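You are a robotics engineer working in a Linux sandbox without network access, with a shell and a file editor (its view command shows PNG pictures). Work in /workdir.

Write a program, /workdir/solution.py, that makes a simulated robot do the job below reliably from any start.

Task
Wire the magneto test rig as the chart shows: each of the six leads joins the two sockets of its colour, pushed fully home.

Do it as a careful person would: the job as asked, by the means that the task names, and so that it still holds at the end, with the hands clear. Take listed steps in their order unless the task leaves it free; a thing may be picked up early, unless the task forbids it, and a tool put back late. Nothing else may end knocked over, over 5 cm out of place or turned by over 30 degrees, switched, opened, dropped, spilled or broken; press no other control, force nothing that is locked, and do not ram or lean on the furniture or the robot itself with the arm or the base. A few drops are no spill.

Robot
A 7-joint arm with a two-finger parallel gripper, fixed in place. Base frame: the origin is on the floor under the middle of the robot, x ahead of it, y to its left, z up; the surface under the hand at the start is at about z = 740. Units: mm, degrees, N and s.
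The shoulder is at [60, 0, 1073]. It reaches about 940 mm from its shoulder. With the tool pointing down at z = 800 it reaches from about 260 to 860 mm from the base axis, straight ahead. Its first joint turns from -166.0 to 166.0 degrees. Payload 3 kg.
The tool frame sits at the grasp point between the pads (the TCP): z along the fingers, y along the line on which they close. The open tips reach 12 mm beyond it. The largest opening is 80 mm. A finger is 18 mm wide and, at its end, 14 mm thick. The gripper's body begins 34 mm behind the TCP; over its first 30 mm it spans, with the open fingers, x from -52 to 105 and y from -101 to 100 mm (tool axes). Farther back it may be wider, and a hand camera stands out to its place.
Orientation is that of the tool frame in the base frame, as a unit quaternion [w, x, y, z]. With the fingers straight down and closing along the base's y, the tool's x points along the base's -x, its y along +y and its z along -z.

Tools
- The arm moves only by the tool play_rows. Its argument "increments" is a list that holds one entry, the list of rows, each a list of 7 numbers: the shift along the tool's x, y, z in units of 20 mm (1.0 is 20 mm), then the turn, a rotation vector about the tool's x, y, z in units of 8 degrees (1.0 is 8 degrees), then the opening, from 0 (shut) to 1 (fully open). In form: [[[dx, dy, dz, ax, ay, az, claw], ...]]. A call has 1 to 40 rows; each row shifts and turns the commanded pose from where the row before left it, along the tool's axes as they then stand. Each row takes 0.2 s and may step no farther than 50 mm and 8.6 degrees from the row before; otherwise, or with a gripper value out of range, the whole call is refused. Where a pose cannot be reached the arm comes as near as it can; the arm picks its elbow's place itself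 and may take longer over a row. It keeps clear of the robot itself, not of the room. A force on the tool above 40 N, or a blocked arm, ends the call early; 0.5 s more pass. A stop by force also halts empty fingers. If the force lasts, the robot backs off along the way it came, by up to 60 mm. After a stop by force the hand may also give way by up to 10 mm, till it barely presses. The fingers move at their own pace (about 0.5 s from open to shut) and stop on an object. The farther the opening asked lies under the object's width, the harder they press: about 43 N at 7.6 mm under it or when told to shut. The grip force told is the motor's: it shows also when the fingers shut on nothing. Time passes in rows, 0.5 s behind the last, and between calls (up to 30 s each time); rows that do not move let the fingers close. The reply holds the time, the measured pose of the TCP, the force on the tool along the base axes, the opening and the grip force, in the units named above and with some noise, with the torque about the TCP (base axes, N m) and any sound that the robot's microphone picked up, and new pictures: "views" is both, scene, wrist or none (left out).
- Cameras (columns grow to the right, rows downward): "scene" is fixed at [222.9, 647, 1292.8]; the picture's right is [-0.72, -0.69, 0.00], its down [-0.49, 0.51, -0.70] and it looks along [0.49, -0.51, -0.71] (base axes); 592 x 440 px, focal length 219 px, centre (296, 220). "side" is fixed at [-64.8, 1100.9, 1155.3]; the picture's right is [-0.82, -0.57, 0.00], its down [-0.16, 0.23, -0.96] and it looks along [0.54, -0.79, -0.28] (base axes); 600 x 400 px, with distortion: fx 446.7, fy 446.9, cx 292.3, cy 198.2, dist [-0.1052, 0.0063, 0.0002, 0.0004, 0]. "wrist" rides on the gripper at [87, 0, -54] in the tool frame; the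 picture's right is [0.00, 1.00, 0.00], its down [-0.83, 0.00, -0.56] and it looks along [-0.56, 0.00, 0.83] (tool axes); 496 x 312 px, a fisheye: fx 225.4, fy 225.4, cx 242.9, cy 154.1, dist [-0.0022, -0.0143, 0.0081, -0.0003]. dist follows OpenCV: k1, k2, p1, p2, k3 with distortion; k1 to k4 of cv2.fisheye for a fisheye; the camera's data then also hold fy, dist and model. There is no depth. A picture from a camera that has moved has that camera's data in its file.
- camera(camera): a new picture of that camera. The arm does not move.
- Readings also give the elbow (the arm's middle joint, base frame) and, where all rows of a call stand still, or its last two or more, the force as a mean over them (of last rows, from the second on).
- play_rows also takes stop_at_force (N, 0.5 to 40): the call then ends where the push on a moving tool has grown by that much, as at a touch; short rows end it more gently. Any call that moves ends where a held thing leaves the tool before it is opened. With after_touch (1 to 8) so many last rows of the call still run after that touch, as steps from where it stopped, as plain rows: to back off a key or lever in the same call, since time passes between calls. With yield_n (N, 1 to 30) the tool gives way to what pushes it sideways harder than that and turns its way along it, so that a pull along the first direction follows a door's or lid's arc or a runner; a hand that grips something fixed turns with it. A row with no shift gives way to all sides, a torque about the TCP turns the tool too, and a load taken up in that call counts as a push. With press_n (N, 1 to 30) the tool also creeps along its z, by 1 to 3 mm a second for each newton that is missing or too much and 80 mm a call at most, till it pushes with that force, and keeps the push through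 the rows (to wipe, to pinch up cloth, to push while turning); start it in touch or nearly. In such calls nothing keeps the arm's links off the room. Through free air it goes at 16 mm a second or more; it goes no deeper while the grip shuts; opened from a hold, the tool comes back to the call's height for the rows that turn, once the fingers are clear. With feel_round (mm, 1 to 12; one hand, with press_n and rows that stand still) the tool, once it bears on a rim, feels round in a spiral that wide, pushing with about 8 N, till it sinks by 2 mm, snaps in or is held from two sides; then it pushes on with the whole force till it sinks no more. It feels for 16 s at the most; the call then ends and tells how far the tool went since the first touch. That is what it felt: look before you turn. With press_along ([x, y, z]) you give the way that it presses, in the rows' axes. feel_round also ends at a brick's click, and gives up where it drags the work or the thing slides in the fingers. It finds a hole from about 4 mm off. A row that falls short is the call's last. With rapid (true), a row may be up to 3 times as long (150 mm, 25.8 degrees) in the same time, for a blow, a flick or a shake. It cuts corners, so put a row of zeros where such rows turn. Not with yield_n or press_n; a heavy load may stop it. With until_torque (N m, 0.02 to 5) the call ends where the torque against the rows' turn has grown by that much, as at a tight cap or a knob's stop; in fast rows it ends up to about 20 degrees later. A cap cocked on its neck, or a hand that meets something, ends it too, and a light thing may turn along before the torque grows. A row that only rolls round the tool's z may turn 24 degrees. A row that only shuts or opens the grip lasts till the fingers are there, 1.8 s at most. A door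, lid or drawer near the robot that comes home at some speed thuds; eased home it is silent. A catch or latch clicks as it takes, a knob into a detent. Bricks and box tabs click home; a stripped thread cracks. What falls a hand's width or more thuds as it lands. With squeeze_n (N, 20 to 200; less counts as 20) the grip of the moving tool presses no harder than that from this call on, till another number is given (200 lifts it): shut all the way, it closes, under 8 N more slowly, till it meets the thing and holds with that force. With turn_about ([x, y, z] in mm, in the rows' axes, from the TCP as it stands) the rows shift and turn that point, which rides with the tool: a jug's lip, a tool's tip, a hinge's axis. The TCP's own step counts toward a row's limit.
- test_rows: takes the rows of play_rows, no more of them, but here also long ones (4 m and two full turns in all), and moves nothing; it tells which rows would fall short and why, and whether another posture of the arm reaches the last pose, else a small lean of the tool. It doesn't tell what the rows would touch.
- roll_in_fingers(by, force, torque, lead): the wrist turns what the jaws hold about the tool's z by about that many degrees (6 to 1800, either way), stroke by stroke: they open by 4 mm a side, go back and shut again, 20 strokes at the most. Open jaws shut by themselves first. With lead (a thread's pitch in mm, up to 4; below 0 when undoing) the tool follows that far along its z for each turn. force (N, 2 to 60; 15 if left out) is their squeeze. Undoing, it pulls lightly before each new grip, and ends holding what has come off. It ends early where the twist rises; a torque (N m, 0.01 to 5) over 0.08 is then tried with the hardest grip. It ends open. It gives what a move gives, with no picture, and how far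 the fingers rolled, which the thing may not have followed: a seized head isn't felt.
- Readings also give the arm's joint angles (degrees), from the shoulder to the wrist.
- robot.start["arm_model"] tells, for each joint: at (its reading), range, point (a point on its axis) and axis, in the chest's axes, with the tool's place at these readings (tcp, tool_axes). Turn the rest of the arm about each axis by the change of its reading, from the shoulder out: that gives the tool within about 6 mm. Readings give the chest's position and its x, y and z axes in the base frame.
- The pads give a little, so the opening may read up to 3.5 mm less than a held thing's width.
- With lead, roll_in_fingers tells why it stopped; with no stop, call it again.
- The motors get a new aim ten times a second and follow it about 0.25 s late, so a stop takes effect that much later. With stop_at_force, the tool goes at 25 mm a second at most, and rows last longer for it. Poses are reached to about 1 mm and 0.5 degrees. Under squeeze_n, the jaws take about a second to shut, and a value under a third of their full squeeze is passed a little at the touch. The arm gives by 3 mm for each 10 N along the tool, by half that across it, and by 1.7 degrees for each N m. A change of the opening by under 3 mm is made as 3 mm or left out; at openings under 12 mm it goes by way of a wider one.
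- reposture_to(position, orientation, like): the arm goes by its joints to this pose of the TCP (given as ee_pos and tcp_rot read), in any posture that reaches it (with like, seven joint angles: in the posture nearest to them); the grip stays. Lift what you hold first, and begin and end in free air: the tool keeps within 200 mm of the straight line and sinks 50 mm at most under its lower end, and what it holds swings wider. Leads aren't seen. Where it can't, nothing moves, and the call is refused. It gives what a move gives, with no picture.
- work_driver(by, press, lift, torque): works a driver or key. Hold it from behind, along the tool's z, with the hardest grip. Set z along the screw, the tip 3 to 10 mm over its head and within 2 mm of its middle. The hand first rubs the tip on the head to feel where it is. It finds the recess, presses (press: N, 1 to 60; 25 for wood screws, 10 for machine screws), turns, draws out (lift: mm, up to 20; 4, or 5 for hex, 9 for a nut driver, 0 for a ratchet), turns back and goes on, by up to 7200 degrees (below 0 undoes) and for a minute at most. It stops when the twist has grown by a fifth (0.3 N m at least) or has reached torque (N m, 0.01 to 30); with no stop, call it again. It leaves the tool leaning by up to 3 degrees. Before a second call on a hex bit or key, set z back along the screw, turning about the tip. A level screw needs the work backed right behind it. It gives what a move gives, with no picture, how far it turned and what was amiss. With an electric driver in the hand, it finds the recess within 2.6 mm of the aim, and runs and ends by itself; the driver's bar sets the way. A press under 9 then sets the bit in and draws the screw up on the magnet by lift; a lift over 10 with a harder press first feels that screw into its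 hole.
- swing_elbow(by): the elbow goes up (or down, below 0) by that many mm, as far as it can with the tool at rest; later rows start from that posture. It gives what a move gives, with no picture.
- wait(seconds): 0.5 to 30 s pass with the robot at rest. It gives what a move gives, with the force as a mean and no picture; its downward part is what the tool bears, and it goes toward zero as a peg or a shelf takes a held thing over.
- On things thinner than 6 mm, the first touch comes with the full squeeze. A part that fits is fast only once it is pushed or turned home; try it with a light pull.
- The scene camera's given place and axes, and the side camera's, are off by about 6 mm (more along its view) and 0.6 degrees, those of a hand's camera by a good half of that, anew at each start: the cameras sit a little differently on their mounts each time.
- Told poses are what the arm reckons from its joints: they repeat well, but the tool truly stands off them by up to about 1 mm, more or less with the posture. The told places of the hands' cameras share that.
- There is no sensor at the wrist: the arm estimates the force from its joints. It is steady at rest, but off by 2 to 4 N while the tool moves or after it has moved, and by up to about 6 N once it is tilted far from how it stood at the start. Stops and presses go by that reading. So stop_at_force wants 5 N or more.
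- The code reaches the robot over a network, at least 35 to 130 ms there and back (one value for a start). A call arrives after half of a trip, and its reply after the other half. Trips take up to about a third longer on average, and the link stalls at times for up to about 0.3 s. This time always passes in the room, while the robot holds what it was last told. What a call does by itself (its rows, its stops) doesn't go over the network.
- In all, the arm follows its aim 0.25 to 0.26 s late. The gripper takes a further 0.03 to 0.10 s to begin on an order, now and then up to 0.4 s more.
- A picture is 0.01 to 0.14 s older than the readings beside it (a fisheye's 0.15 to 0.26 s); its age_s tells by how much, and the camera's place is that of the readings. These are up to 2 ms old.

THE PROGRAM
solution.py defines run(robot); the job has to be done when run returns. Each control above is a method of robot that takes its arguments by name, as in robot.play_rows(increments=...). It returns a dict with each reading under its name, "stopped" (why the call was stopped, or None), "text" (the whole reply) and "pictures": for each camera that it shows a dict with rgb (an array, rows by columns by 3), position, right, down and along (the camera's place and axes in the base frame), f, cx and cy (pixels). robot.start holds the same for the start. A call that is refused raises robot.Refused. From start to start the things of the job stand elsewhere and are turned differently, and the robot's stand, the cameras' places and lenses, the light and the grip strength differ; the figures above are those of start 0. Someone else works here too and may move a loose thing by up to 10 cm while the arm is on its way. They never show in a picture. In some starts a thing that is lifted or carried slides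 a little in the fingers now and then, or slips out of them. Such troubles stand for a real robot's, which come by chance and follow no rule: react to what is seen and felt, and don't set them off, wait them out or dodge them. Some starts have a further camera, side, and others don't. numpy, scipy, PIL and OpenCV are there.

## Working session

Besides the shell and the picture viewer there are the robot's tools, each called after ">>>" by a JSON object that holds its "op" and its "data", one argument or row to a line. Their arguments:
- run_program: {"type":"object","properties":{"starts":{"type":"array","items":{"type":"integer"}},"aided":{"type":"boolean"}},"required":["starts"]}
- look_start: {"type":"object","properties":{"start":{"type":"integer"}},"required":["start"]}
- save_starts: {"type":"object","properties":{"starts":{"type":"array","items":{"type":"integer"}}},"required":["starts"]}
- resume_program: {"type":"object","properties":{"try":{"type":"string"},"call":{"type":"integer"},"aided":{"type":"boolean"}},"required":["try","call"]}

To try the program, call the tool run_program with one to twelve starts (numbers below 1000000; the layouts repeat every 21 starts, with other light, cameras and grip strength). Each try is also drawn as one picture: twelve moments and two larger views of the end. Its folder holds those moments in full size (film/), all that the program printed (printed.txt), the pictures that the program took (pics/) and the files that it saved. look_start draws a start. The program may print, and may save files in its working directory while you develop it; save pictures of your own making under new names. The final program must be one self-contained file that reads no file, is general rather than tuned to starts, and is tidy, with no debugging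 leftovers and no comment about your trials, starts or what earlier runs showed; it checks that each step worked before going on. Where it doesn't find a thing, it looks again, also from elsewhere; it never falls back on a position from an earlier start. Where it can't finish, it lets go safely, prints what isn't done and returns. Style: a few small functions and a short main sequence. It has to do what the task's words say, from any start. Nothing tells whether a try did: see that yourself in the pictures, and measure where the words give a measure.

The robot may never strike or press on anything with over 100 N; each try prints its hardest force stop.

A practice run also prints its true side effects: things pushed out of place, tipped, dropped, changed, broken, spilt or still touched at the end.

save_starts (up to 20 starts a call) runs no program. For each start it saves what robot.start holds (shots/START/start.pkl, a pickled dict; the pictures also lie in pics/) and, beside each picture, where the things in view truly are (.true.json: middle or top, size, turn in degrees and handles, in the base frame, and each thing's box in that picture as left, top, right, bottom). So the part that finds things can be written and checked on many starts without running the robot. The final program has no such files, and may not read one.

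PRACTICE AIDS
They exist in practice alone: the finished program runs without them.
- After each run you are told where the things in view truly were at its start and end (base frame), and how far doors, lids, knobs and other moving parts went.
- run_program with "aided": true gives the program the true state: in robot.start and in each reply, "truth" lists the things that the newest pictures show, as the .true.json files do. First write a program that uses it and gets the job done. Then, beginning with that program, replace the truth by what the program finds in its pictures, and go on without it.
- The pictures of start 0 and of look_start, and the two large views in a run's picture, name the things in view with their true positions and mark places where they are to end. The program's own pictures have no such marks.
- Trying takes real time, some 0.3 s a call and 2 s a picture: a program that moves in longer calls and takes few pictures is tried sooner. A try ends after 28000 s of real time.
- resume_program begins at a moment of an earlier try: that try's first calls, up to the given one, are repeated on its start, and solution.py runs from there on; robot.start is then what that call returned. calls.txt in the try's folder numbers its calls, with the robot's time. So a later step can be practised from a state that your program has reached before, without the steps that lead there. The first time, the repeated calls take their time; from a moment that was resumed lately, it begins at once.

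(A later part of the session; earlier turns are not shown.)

View /workdir/v/a.png

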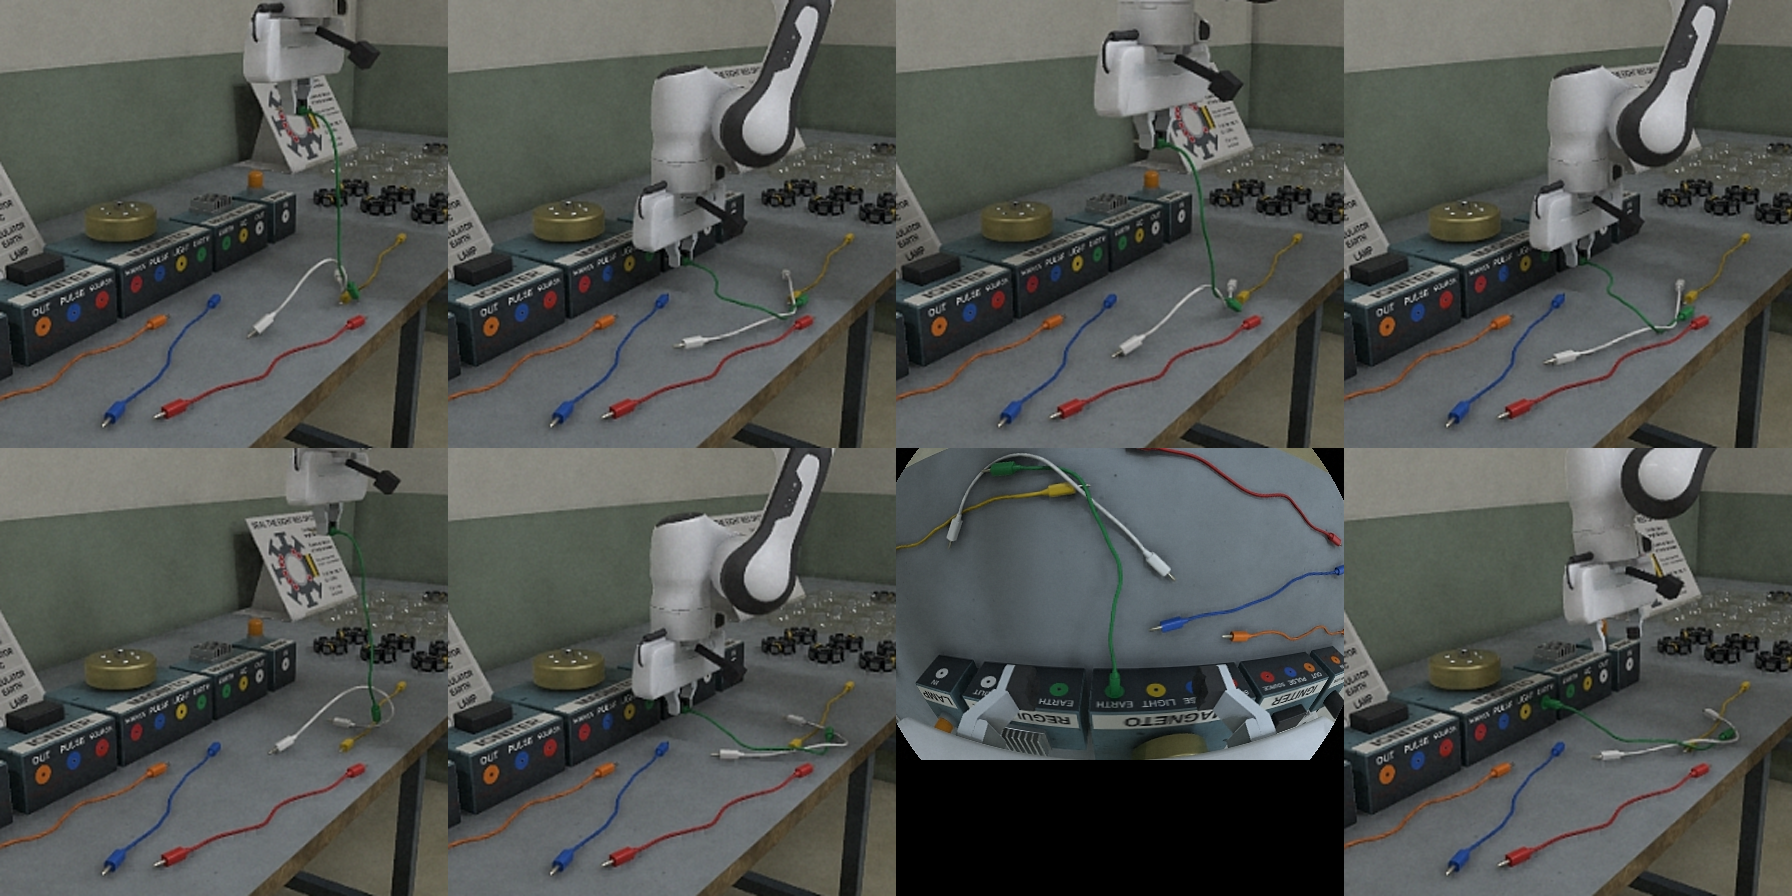

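```bash
cd /workdir && ls && cat base.py && cat geo.py && cat rig0.py && cat ba1.py && cat ba0.py && cat tr.py && cat tile.py
```

```text
ba0.py
ba1.py
base.py
cal0.pkl
col0.py
geo.py
hand0.py
lay.py
pics
rig0.py
rigs.pkl
runs
shots
solution.py
start0
tile.py
top0.py
tr.py
v
import numpy as np, cv2, pickle, time
from scipy.spatial.transform import Rotation as Rot
def quat_R(q): return Rot.from_quat([q[1],q[2],q[3],q[0]]).as_matrix()
def R_quat(R):
    x,y,z,w=Rot.from_matrix(R).as_quat(); return [float(w),float(x),float(y),float(z)]
DOWN=np.diag([-1.,1,-1])
def tool_R(yaw,pitch=0,roll=0):
    return Rot.from_euler('ZXY',[yaw,roll,-pitch],degrees=True).as_matrix()@DOWN
class Arm:
    def __init__(s,robot):
        s.r=robot; s.last=robot.start; s.grip=1.0; s.log=[]
    @property
    def p(s): return np.array(s.last['ee_pos'],float)
    @property
    def R(s): return quat_R(s.last['tcp_rot'])
    def rows(s,way,step=40,turn=8,grip=None):
        p,R=s.p,s.R; out=[]
        g=s.grip if grip is None else grip
        for p1,R1 in way:
            p1=np.array(p1,float); R1=R if R1 is None else R1
            rv=Rot.from_matrix(R.T@R1).as_rotvec()
            n=max(1,int(np.ceil(max(np.linalg.norm(p1-p)/step,np.degrees(np.linalg.norm(rv))/turn))))
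            d=(p1-p)/n; dR=Rot.from_rotvec(rv/n).as_matrix()
            for i in range(n):
                out.append([float(v) for v in (*(R.T@d/20),*(np.degrees(rv/n)/8),g)])
                R=R@dR
            p=p1
        return out
    def play(s,rows,**kw):
        for i in range(0,len(rows),40):
            s.last=s.r.play_rows(increments=[rows[i:i+40]],**kw)
            if s.last['stopped']: break
        s.grip=rows[-1][6]
        return s.last
    def go(s,p,R=None,step=40,grip=None,still=2,**kw):
        rows=s.rows([(p,R)],step=step,grip=grip)
        r=s.play(rows+[[0,0,0,0,0,0,rows[-1][6]]]*still,**kw)
        e=s.p-p
        print('go',np.round(p,1),'err',e.round(1),'rot',None if R is None else np.degrees(Rot.from_matrix(R.T@s.R).as_rotvec()).round(2),'F',r['contact_force'],'gap',r['finger_gap'],r['stopped'],'q',r['joint angles'],'t',r['clock'])
        return r
    def look(s,cam='wrist',tag=''):
        r=s.r.camera(camera=cam)
        pic=r['pictures'][cam]
        s.log.append(dict(tag=tag,pic=pic,p=s.p,R=s.R,q=s.last['joint angles'],truth=s.last.get('truth'),gap=s.last['finger_gap'],keys={k:v for k,v in r.items() if k not in('pictures','truth')}))
        return pic
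    def save(s,name='log.pkl'): pickle.dump(s.log,open(name,'wb'))
import numpy as np, cv2, pickle, json
def ray(cam,uv):
    uv=np.atleast_2d(np.array(uv,float))
    K=np.array([[cam['f'],0,cam['cx']],[0,cam.get('fy',cam['f']),cam['cy']],[0,0,1]])
    if cam.get('model')=='fisheye':
        n=cv2.fisheye.undistortPoints(uv[:,None],K,np.array(cam['dist'],float))[:,0]
    elif cam.get('model')=='radial':
        n=cv2.undistortPoints(uv[:,None],K,np.array(cam['dist'],float))[:,0]
    else: n=(uv-K[:2,2])/cam['f']
    d=n[:,:1]*np.array(cam['right'])+n[:,1:]*np.array(cam['down'])+np.array(cam['along'])
    return d/np.linalg.norm(d,axis=1,keepdims=True)
def tri(obs):
    A=np.zeros((3,3));b=np.zeros(3)
    for cam,uv in obs:
        d=ray(cam,uv)[0];P=np.eye(3)-np.outer(d,d);A+=P;b+=P@np.array(cam['position'])
    return np.linalg.solve(A,b)
def onz(cam,uv,z):
    d=ray(cam,uv);p=np.array(cam['position']);return p+d*((z-p[2])/d[:,2:])
def start(s): return pickle.load(open(f'shots/{s}/start.pkl','rb'))
from geo import *
import itertools
HUE={'red':2,'orange':23,'yellow':47,'green':136,'blue':221}
TOL={'red':10,'orange':10,'yellow':12,'green':25,'blue':14}
SOCK=[('orange',344.5),('orange',252),('blue',200),('red',148),('red',78),('blue',26),('yellow',-26),('green',-78),('green',-148),('yellow',-200),('white',-252),('white',-344.5)]
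def blobs(cam):
    hsv=cv2.cvtColor(cam['rgb'].astype(np.float32)/255,cv2.COLOR_RGB2HSV); out=[]
    for c in HUE:
        m=(np.abs((hsv[...,0]-HUE[c]+180)%360-180)<TOL[c])&(hsv[...,1]>.4)&(hsv[...,2]>.17)
        n,lab,st,ce=cv2.connectedComponentsWithStats(m.astype(np.uint8))
        for i in range(1,n):
            if 3<=st[i,4]<900:
                d=ray(cam,ce[i])[0]
                if d[2]<-.15: out.append((c,onz(cam,ce[i],785)[0,:2]))
    return out
def fit(B):
    best=(0,)
    P=np.array([b[1] for b in B]);C=np.array([b[0] for b in B]); S=np.array([s[1] for s in SOCK[:10]]);same=np.array([s[0] for s in SOCK[:10]])[:,None]==C
    for i,j in itertools.combinations(range(10),2):
        L=S[i]-S[j]
        if L<100: continue
        for a in P[same[i]]:
            for b in P[same[j]]:
                d=np.linalg.norm(a-b)
                if abs(d-L)>.06*L+5: continue
                u=(a-b)/d; o=(a+b)/2-u*(S[i]+S[j])/2
                D=np.linalg.norm(o+S[:,None,None]*u-P,axis=2); D[~same]=99
                sc=(1-(D.min(1)/20).clip(0,1)**2).sum()
                if sc>best[0]: best=(sc,o,np.degrees(np.arctan2(-u[0],u[1])))
    return best
if __name__=='__main__':
  R={}
  for s in range(21):
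    r=[fit(blobs(start(s)['pictures'][c])) for c in ('wrist','scene','side')]
    b=max(r,key=lambda r:r[0]); b=r[0] if r[0][0]>5.5 else b
    u=np.array([-np.sin(np.radians(b[2])),np.cos(np.radians(b[2]))])
    R[s]=(b[1],b[2])
    print(s,[round(x[0],1) for x in r],b[1].round(),round(b[2],1),'reach',[round(np.linalg.norm(b[1]+u*k-(60,0))) for k in (344.5,252,200,0,-344.5)], 'normal dist',round((b[1]-(60,0))@[u[1],-u[0]]),'lat',round((b[1]-(60,0))@u))
  pickle.dump(R,open('rigs.pkl','wb'))
from ba0 import *
def disc(cam,c,u,off,r0=12):
    v=np.array([0,0,1.])
    g=np.arange(-24,24.1,.5);U,V=np.meshgrid(g,g)
    im=warp(cam,c+U[...,None]*u+V[...,None]*v,off).astype(np.float32).max(-1)
    rr=np.hypot(U,V); k=((rr<r0-1)&(rr>3.5)).astype(np.float32); k/=k.sum(); k2=((rr>r0+1)&(rr<r0+4)).astype(np.float32);k-=k2/k2.sum()
    s=cv2.filter2D(im,-1,k); s[rr>11]=-1e9; i=np.unravel_index(s.argmax(),s.shape)
    c=c+U[i]*u+V[i]*v
    a=np.linspace(0,2*np.pi,48,endpoint=False); r=np.arange(r0-4,r0+4,.2)
    P=c+(np.cos(a)[:,None]*r)[...,None]*u+(np.sin(a)[:,None]*r)[...,None]*v
    uv=proj(cam,P,off).astype(np.float32)
    pr=cv2.remap(cam['rgb'].astype(np.float32),uv[...,0],uv[...,1],cv2.INTER_CUBIC).max(-1)
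    hi=pr[:,:5].mean(1);lo=pr[:,-5:].mean(1)
    e=r[0]+.2*((pr-lo[:,None])/(hi-lo+1e-6)[:,None]).clip(0,1).sum(1)
    ok=(hi-lo>.6*np.median(hi-lo))&(hi>1.4*lo)
    if ok.sum()<44: return None
    A=np.c_[np.cos(a),np.sin(a),a*0+1]
    x=np.linalg.lstsq(A[ok],e[ok],rcond=None)[0]; res=(e-A@x)[ok].std()
    if res>.5: return None
    return proj(cam,c+x[0]*u+x[1]*v,off),x[2],res
S=np.array([[573,y,786.] for y in (665,571,520,468,398,345,293,241,171,119,67,-27)])
off=np.zeros(6)
for it in range(3):
    O=[]
    for i,l in enumerate(L):
        for j,s in enumerate(S):
            d=s-l['pic']['position']
            if d[0]/np.linalg.norm(d)<.45: continue
            r=disc(l['pic'],s,np.array([0,1.,0]),off)
            if r: O.append((i,j,*r))
    def f(x):
        return np.concatenate([proj(L[i]['pic'],x[6+3*j:9+3*j],x[:6])-uv for i,j,uv,_,_ in O])
    r=least_squares(f,np.r_[off,S.ravel()],loss='soft_l1',f_scale=.3)
    off=r.x[:6];S=r.x[6:].reshape(-1,3)
    print(len(O),off.round(2),r.fun.std(),np.median([o[3] for o in O]))
print(S.round(1),np.diff(S[:,1]).round(1))
print(np.sqrt(np.diag(np.linalg.inv(r.jac.T@r.jac)))[:12]*r.fun.std())
for i in range(len(L)):
    m=[k for k,o in enumerate(O) if o[0]==i]
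    if m: print(i,len(m),r.fun.reshape(-1,2)[m].mean(0).round(2),r.fun.reshape(-1,2)[m].std(0).round(2))
pickle.dump((off,S),open('cal0.pkl','wb'))
import cv2,numpy as np,pickle
from geo import *
from scipy.optimize import least_squares
from scipy.spatial.transform import Rotation as Rot
from scipy import ndimage as ndi
L=pickle.load(open('runs/004_start0/log.pkl','rb'))[:14]
def proj(cam,P,off=np.zeros(6)):
    A=np.array([cam['right'],cam['down'],cam['along']])
    q=(P-cam['position'])@A.T
    q=(q-off[:3])@Rot.from_rotvec(np.radians(off[3:])).as_matrix()
    r=np.hypot(q[...,0],q[...,1]);t=np.arctan2(r,q[...,2]);k=cam['dist']
    td=t*(1+k[0]*t**2+k[1]*t**4+k[2]*t**6+k[3]*t**8)
    s=td/np.maximum(r,1e-9)
    return np.stack([q[...,0]*s*cam['f']+cam['cx'],q[...,1]*s*cam['fy']+cam['cy']],-1)
def warp(cam,P,off=np.zeros(6)):
    uv=proj(cam,P,off).astype(np.float32)
    return cv2.remap(cam['rgb'],uv[...,0],uv[...,1],cv2.INTER_LINEAR)
if __name__=='__main__':
    Y,Z=np.meshgrid(np.arange(720,-100,-.5),np.arange(840,730,-.5))
    P=np.stack([Y*0+585,Y,Z],-1)
    cv2.imwrite('v/a.png',np.vstack([warp(L[i]['pic'],P) for i in (1,3,5,6,12)])[...,::-1])
import json,glob,pickle,numpy as np
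def truth(s):
    T={}
    for f in glob.glob(f'shots/{s}/pics/*.true.json'):
        for t in json.load(open(f))['things']:
            T[(t['name'],tuple(t['centre']))]=t
    return list(T.values())
if __name__=='__main__':
  names=set()
  for s in range(21):
    d=pickle.load(open(f'shots/{s}/start.pkl','rb'))
    print(s,d['ee_pos'],d['tcp_rot'],d['joint angles'],d['chest position'],list(d['pictures']), d['pictures']['wrist']['f'],d['pictures']['wrist']['rgb'].shape)
    T=truth(s)
    for t in T: names.add(t['name'])
    print('   ',' '.join(f"{t['name'][0]}{[int(v) for v in t['centre']]}".replace(' ','') for t in sorted(T,key=lambda t:t['name']) if 'plug' in t['name']))
  print(names)
import sys, cv2, numpy as np
def tile(imgs, cols, scale=1):
    h=max(i.shape[0] for i in imgs); w=max(i.shape[1] for i in imgs)
    rows=(len(imgs)+cols-1)//cols
    o=np.zeros((rows*h,cols*w,3),np.uint8)
    for k,i in enumerate(imgs):
        o[k//cols*h:k//cols*h+i.shape[0],k%cols*w:k%cols*w+i.shape[1]]=i
    if scale!=1: o=cv2.resize(o,None,fx=scale,fy=scale,interpolation=cv2.INTER_CUBIC)
    return o
if __name__=='__main__':
    out,cols,scale=sys.argv[1],int(sys.argv[2]),float(sys.argv[3])
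    ims=[]
    for f in sys.argv[4:]:
        i=cv2.imread(f); cv2.putText(i,f[-28:],(2,12),0,0.4,(0,255,255),1); ims.append(i)
    cv2.imwrite(out,tile(ims,cols,scale))
```

```bash
cd /workdir && cat lay.py; ls v | head -80; ls runs; cat solution.py | tail -70
```

```text
from ba0 import proj,warp
from geo import *
from tr import truth
from tile import tile
R=pickle.load(open('rigs.pkl','rb'))
ims=[]
for s in range(21):
    o,y=R[s];y=np.radians(y);n=np.array([np.cos(y),np.sin(y)]);u=np.array([-n[1],n[0]])
    out=[]
    T=truth(s)
    for c in ('orange','blue','red','yellow','green','white'):
        for t in T:
            if t['name']==c+' plug':
                p=np.array(t['centre'][:2]); out.append(f"{c[0]}({(p-o)@u:.0f},{(o-p)@n:.0f}|{np.linalg.norm(p-(60,0)):.0f})")
    print(s,' '.join(out))
    S,D=np.meshgrid(np.arange(600,-600,-2.),np.arange(-40,400,2.))
    P=np.dstack([o+S[...,None]*u-D[...,None]*n,S*0+744])
    d=start(s)['pictures']
    cam=d['side'] if s in(0,1,2,8,9,18,7,14,5) else d['wrist']
    if cam is d['wrist']: im=warp(cam,P)
    else:
        A=np.array([cam['right'],cam['down'],cam['along']]);q=(P-cam['position'])@A.T;x=q[...,:2]/q[...,2:];r2=(x**2).sum(-1,keepdims=True);x=x*(1+cam['dist'][0]*r2+cam['dist'][1]*r2**2)
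        uv=(x*cam['f']+(cam['cx'],cam['cy'])).astype(np.float32); im=cv2.remap(cam['rgb'],uv[...,0],uv[...,1],1)
    im=np.ascontiguousarray(im[...,::-1]); cv2.line(im,(0,20),(600,20),(255,255,0));cv2.line(im,(0,72),(20,72),(255,255,0)); cv2.putText(im,str(s),(3,14),0,.5,(0,255,255)); ims.append(im)
cv2.imwrite('v/a.png',tile(ims,3))
a.png
b.png
c.png
d.png
003_start0
004_start0
005_start0
006_start0
007_start0
008_start0
009_start0
import numpy as np, cv2, pickle, time
from scipy.spatial.transform import Rotation as Rot
def quat_R(q): return Rot.from_quat([q[1],q[2],q[3],q[0]]).as_matrix()
def R_quat(R):
    x,y,z,w=Rot.from_matrix(R).as_quat(); return [float(w),float(x),float(y),float(z)]
DOWN=np.diag([-1.,1,-1])
def tool_R(yaw,pitch=0,roll=0):
    return Rot.from_euler('ZXY',[yaw,roll,-pitch],degrees=True).as_matrix()@DOWN
class Arm:
    def __init__(s,robot):
        s.r=robot; s.last=robot.start; s.grip=1.0; s.log=[]
    @property
    def p(s): return np.array(s.last['ee_pos'],float)
    @property
    def R(s): return quat_R(s.last['tcp_rot'])
    def rows(s,way,step=40,turn=8,grip=None):
        p,R=s.p,s.R; out=[]
        g=s.grip if grip is None else grip
        for p1,R1 in way:
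            p1=np.array(p1,float); R1=R if R1 is None else R1
            rv=Rot.from_matrix(R.T@R1).as_rotvec()
            n=max(1,int(np.ceil(max(np.linalg.norm(p1-p)/step,np.degrees(np.linalg.norm(rv))/turn))))
            d=(p1-p)/n; dR=Rot.from_rotvec(rv/n).as_matrix()
            for i in range(n):
                out.append([float(v) for v in (*(R.T@d/20),*(np.degrees(rv/n)/8),g)])
                R=R@dR
            p=p1
        return out
    def play(s,rows,**kw):
        for i in range(0,len(rows),40):
            s.last=s.r.play_rows(increments=[rows[i:i+40]],**kw)
            if s.last['stopped']: break
        s.grip=rows[-1][6]
        return s.last
    def go(s,p,R=None,step=40,grip=None,still=2,**kw):
        rows=s.rows([(p,R)],step=step,grip=grip)
        r=s.play(rows+[[0,0,0,0,0,0,rows[-1][6]]]*still,**kw)
        e=s.p-p
        print('go',np.round(p,1),'err',e.round(1),'rot',None if R is None else np.degrees(Rot.from_matrix(R.T@s.R).as_rotvec()).round(2),'F',r['contact_force'],'gap',r['finger_gap'],r['stopped'],'q',r['joint angles'],'t',r['clock'])
        return r
    def look(s,cam='wrist',tag=''):
        r=s.r.camera(camera=cam)
        pic=r['pictures'][cam]
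        s.log.append(dict(tag=tag,pic=pic,p=s.p,R=s.R,q=s.last['joint angles'],truth=s.last.get('truth'),gap=s.last['finger_gap'],keys={k:v for k,v in r.items() if k not in('pictures','truth')}))
        return pic
    def save(s,name='log.pkl'): pickle.dump(s.log,open(name,'wb'))
def plugs(a):
    print('   ',[(t['name'][:7],t['centre'],t.get('tilt')) for t in a.last.get('truth',[]) if 'green plug' in t['name'] or 'white' in t['name']],[t['corners'][::2] for t in a.last.get('truth',[]) if 'green lead' in t['name']])
def run(robot):
    a=Arm(robot); a.grip=0
    def P(x,y,h): return np.array([575+x,320+y,740.+h])
    for L,H in (((-190,-30),300),((-190,60),270),((-150,-200),320)):
        a.go(P(*L,H),tool_R(0),step=25,views='scene'); plugs(a); a.look('side')
        a.go(P(-60,-78,55),tool_R(0),step=20,views='scene'); plugs(a); a.look('side')
    a.go(P(-35,-78.4,53.5),tool_R(0),step=20)
    a.go(P(-10,-78.4,53.5),tool_R(0),step=1.5,stop_at_force=28); print(a.last.get('heard'))
    a.go(a.p,None,grip=.3)
    a.go(a.p+(0,0,50),None)
    a.go(P(-130,-78,170),tool_R(0,-10),grip=1); a.look(); a.look('side')
    a.save()
```

View /workdir/start0/pics/000_side.png

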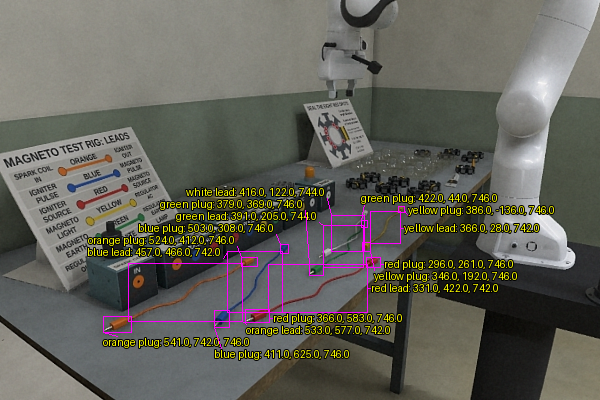

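```bash
cd /workdir && python3 lay.py; nproc; free -g; python3 -c "import cv2,scipy,numpy;print(cv2.__version__,scipy.__version__,numpy.__version__)"; pip list 2>/dev/null | head -50
```

```text
0 o(425,38|884) o(95,54|621) b(308,168|717) b(-9,74|540) r(265,212|658) r(-57,281|352) y(-126,231|344) y(-454,190|353) g(51,199|488) g(-273,154|365)
1 o(415,73|846) o(88,29|608) b(334,69|777) b(5,106|494) r(115,224|511) y(-191,147|349) y(-518,185|334) g(-58,224|367) g(-388,228|243) w(-19,148|448)
2 o(439,25|854) o(113,71|575) b(372,29|797) b(66,152|484) r(464,230|783) r(135,233|485) y(-197,142|366) y(-524,92|480) g(-53,176|390) g(-374,253|268)
3 o(294,42|740) o(-33,81|499) b(365,95|765) b(43,165|474) r(447,198|787) r(126,274|467) y(-14,264|363) y(-340,219|309) g(-52,228|365) g(-377,171|365)
4 o(401,57|843) o(72,84|594) b(402,108|814) b(73,140|550) r(453,206|807) r(130,271|498) y(-140,84|504) y(-457,176|440) g(6,257|417) g(-314,176|400)
5 o(383,140|790) o(59,80|601) b(398,60|849) b(97,193|536) r(330,265|679) r(5,206|466) y(-174,158|436) y(-497,88|545) g(-179,95|497) g(-498,134|504)
6 o(401,61|802) o(72,92|562) b(438,175|766) b(107,169|518) r(349,151|707) r(19,164|473) y(-73,283|325) y(-403,284|344) g(28,269|391) g(-288,175|405)
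7 o(429,10|695) o(123,131|490) b(416,119|594) b(106,39|582) r(348,137|545) r(19,108|519) y(-52,192|454) y(-372,260|592) g(-12,267|370) g(-322,164|621)
8 o(432,114|783) o(104,81|535) b(377,155|716) b(50,179|428) r(435,231|741) r(121,135|510) y(-169,149|332) y(-476,268|288) g(-44,150|387) g(-362,66|412)
9 o(431,69|833) o(105,23|618) b(387,172|744) b(58,147|493) r(334,258|660) r(5,232|395) y(-170,91|431) y(-486,189|383) g(-50,153|422) g(-379,131|392)
10 o(387,50|734) o(67,108|458) b(385,164|675) b(75,54|506) r(470,156|755) r(151,242|433) y(34,233|344) y(-295,203|275) g(-148,75|398) g(-468,153|401)
11 o(394,30|748) o(64,34|513) b(396,82|721) b(67,66|488) r(487,111|786) r(158,142|493) y(-140,57|414) y(-452,155|390) g(-21,153|367) g(-348,199|297)
12 o(352,95|735) o(25,138|455) b(465,144|811) b(136,137|535) r(391,264|699) r(68,200|443) y(-160,237|271) y(-477,149|392) g(-114,53|458) g(-443,81|437)
13 o(373,106|761) o(50,43|572) b(363,164|723) b(42,91|528) r(383,286|689) r(54,269|406) y(-56,215|369) y(-385,235|308) g(-45,185|400) g(-375,195|342)
14 o(448,40|691) o(133,106|525) b(381,77|625) b(54,84|546) r(360,227|485) r(47,123|507) y(68,216|413) y(-260,251|514) g(-77,155|501) g(-385,60|739)
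15 o(423,109|773) o(95,137|487) b(419,156|749) b(99,78|531) r(462,205|770) r(132,198|478) y(31,267|355) y(-299,277|195) g(-161,39|441) g(-461,173|356)
16 o(415,110|861) o(92,51|680) b(316,161|751) b(-4,79|608) r(416,226|799) r(94,158|594) y(-156,275|367) y(-474,184|480) g(-33,155|527) g(-358,175|454)
17 o(381,117|778) o(60,36|641) b(455,170|806) b(125,165|565) r(309,235|649) r(-18,275|393) y(-94,244|390) y(-424,244|423) g(-92,163|468) g(-407,65|580)
18 o(378,40|855) o(47,50|585) b(405,177|823) b(76,196|517) r(477,223|877) r(148,197|579) y(-152,252|301) y(-473,176|307) g(26,140|509) g(-293,58|413)
19 o(272,127|687) o(-50,53|584) b(431,53|853) b(101,49|646) r(377,222|708) r(51,274|429) y(68,140|550) y(-262,134|481) g(55,96|582) g(-272,52|565)
20 o(358,119|767) o(28,136|517) b(398,169|774) b(68,175|511) r(411,267|742) r(81,244|472) y(-143,212|368) y(-459,118|477) g(-103,40|544) g(-433,57|525)
2
               total        used        free      shared  buff/cache   available
Mem:               3           0           3           0           0           3
Swap:              0           0           0
4.12.0 1.16.1 2.3.5
```

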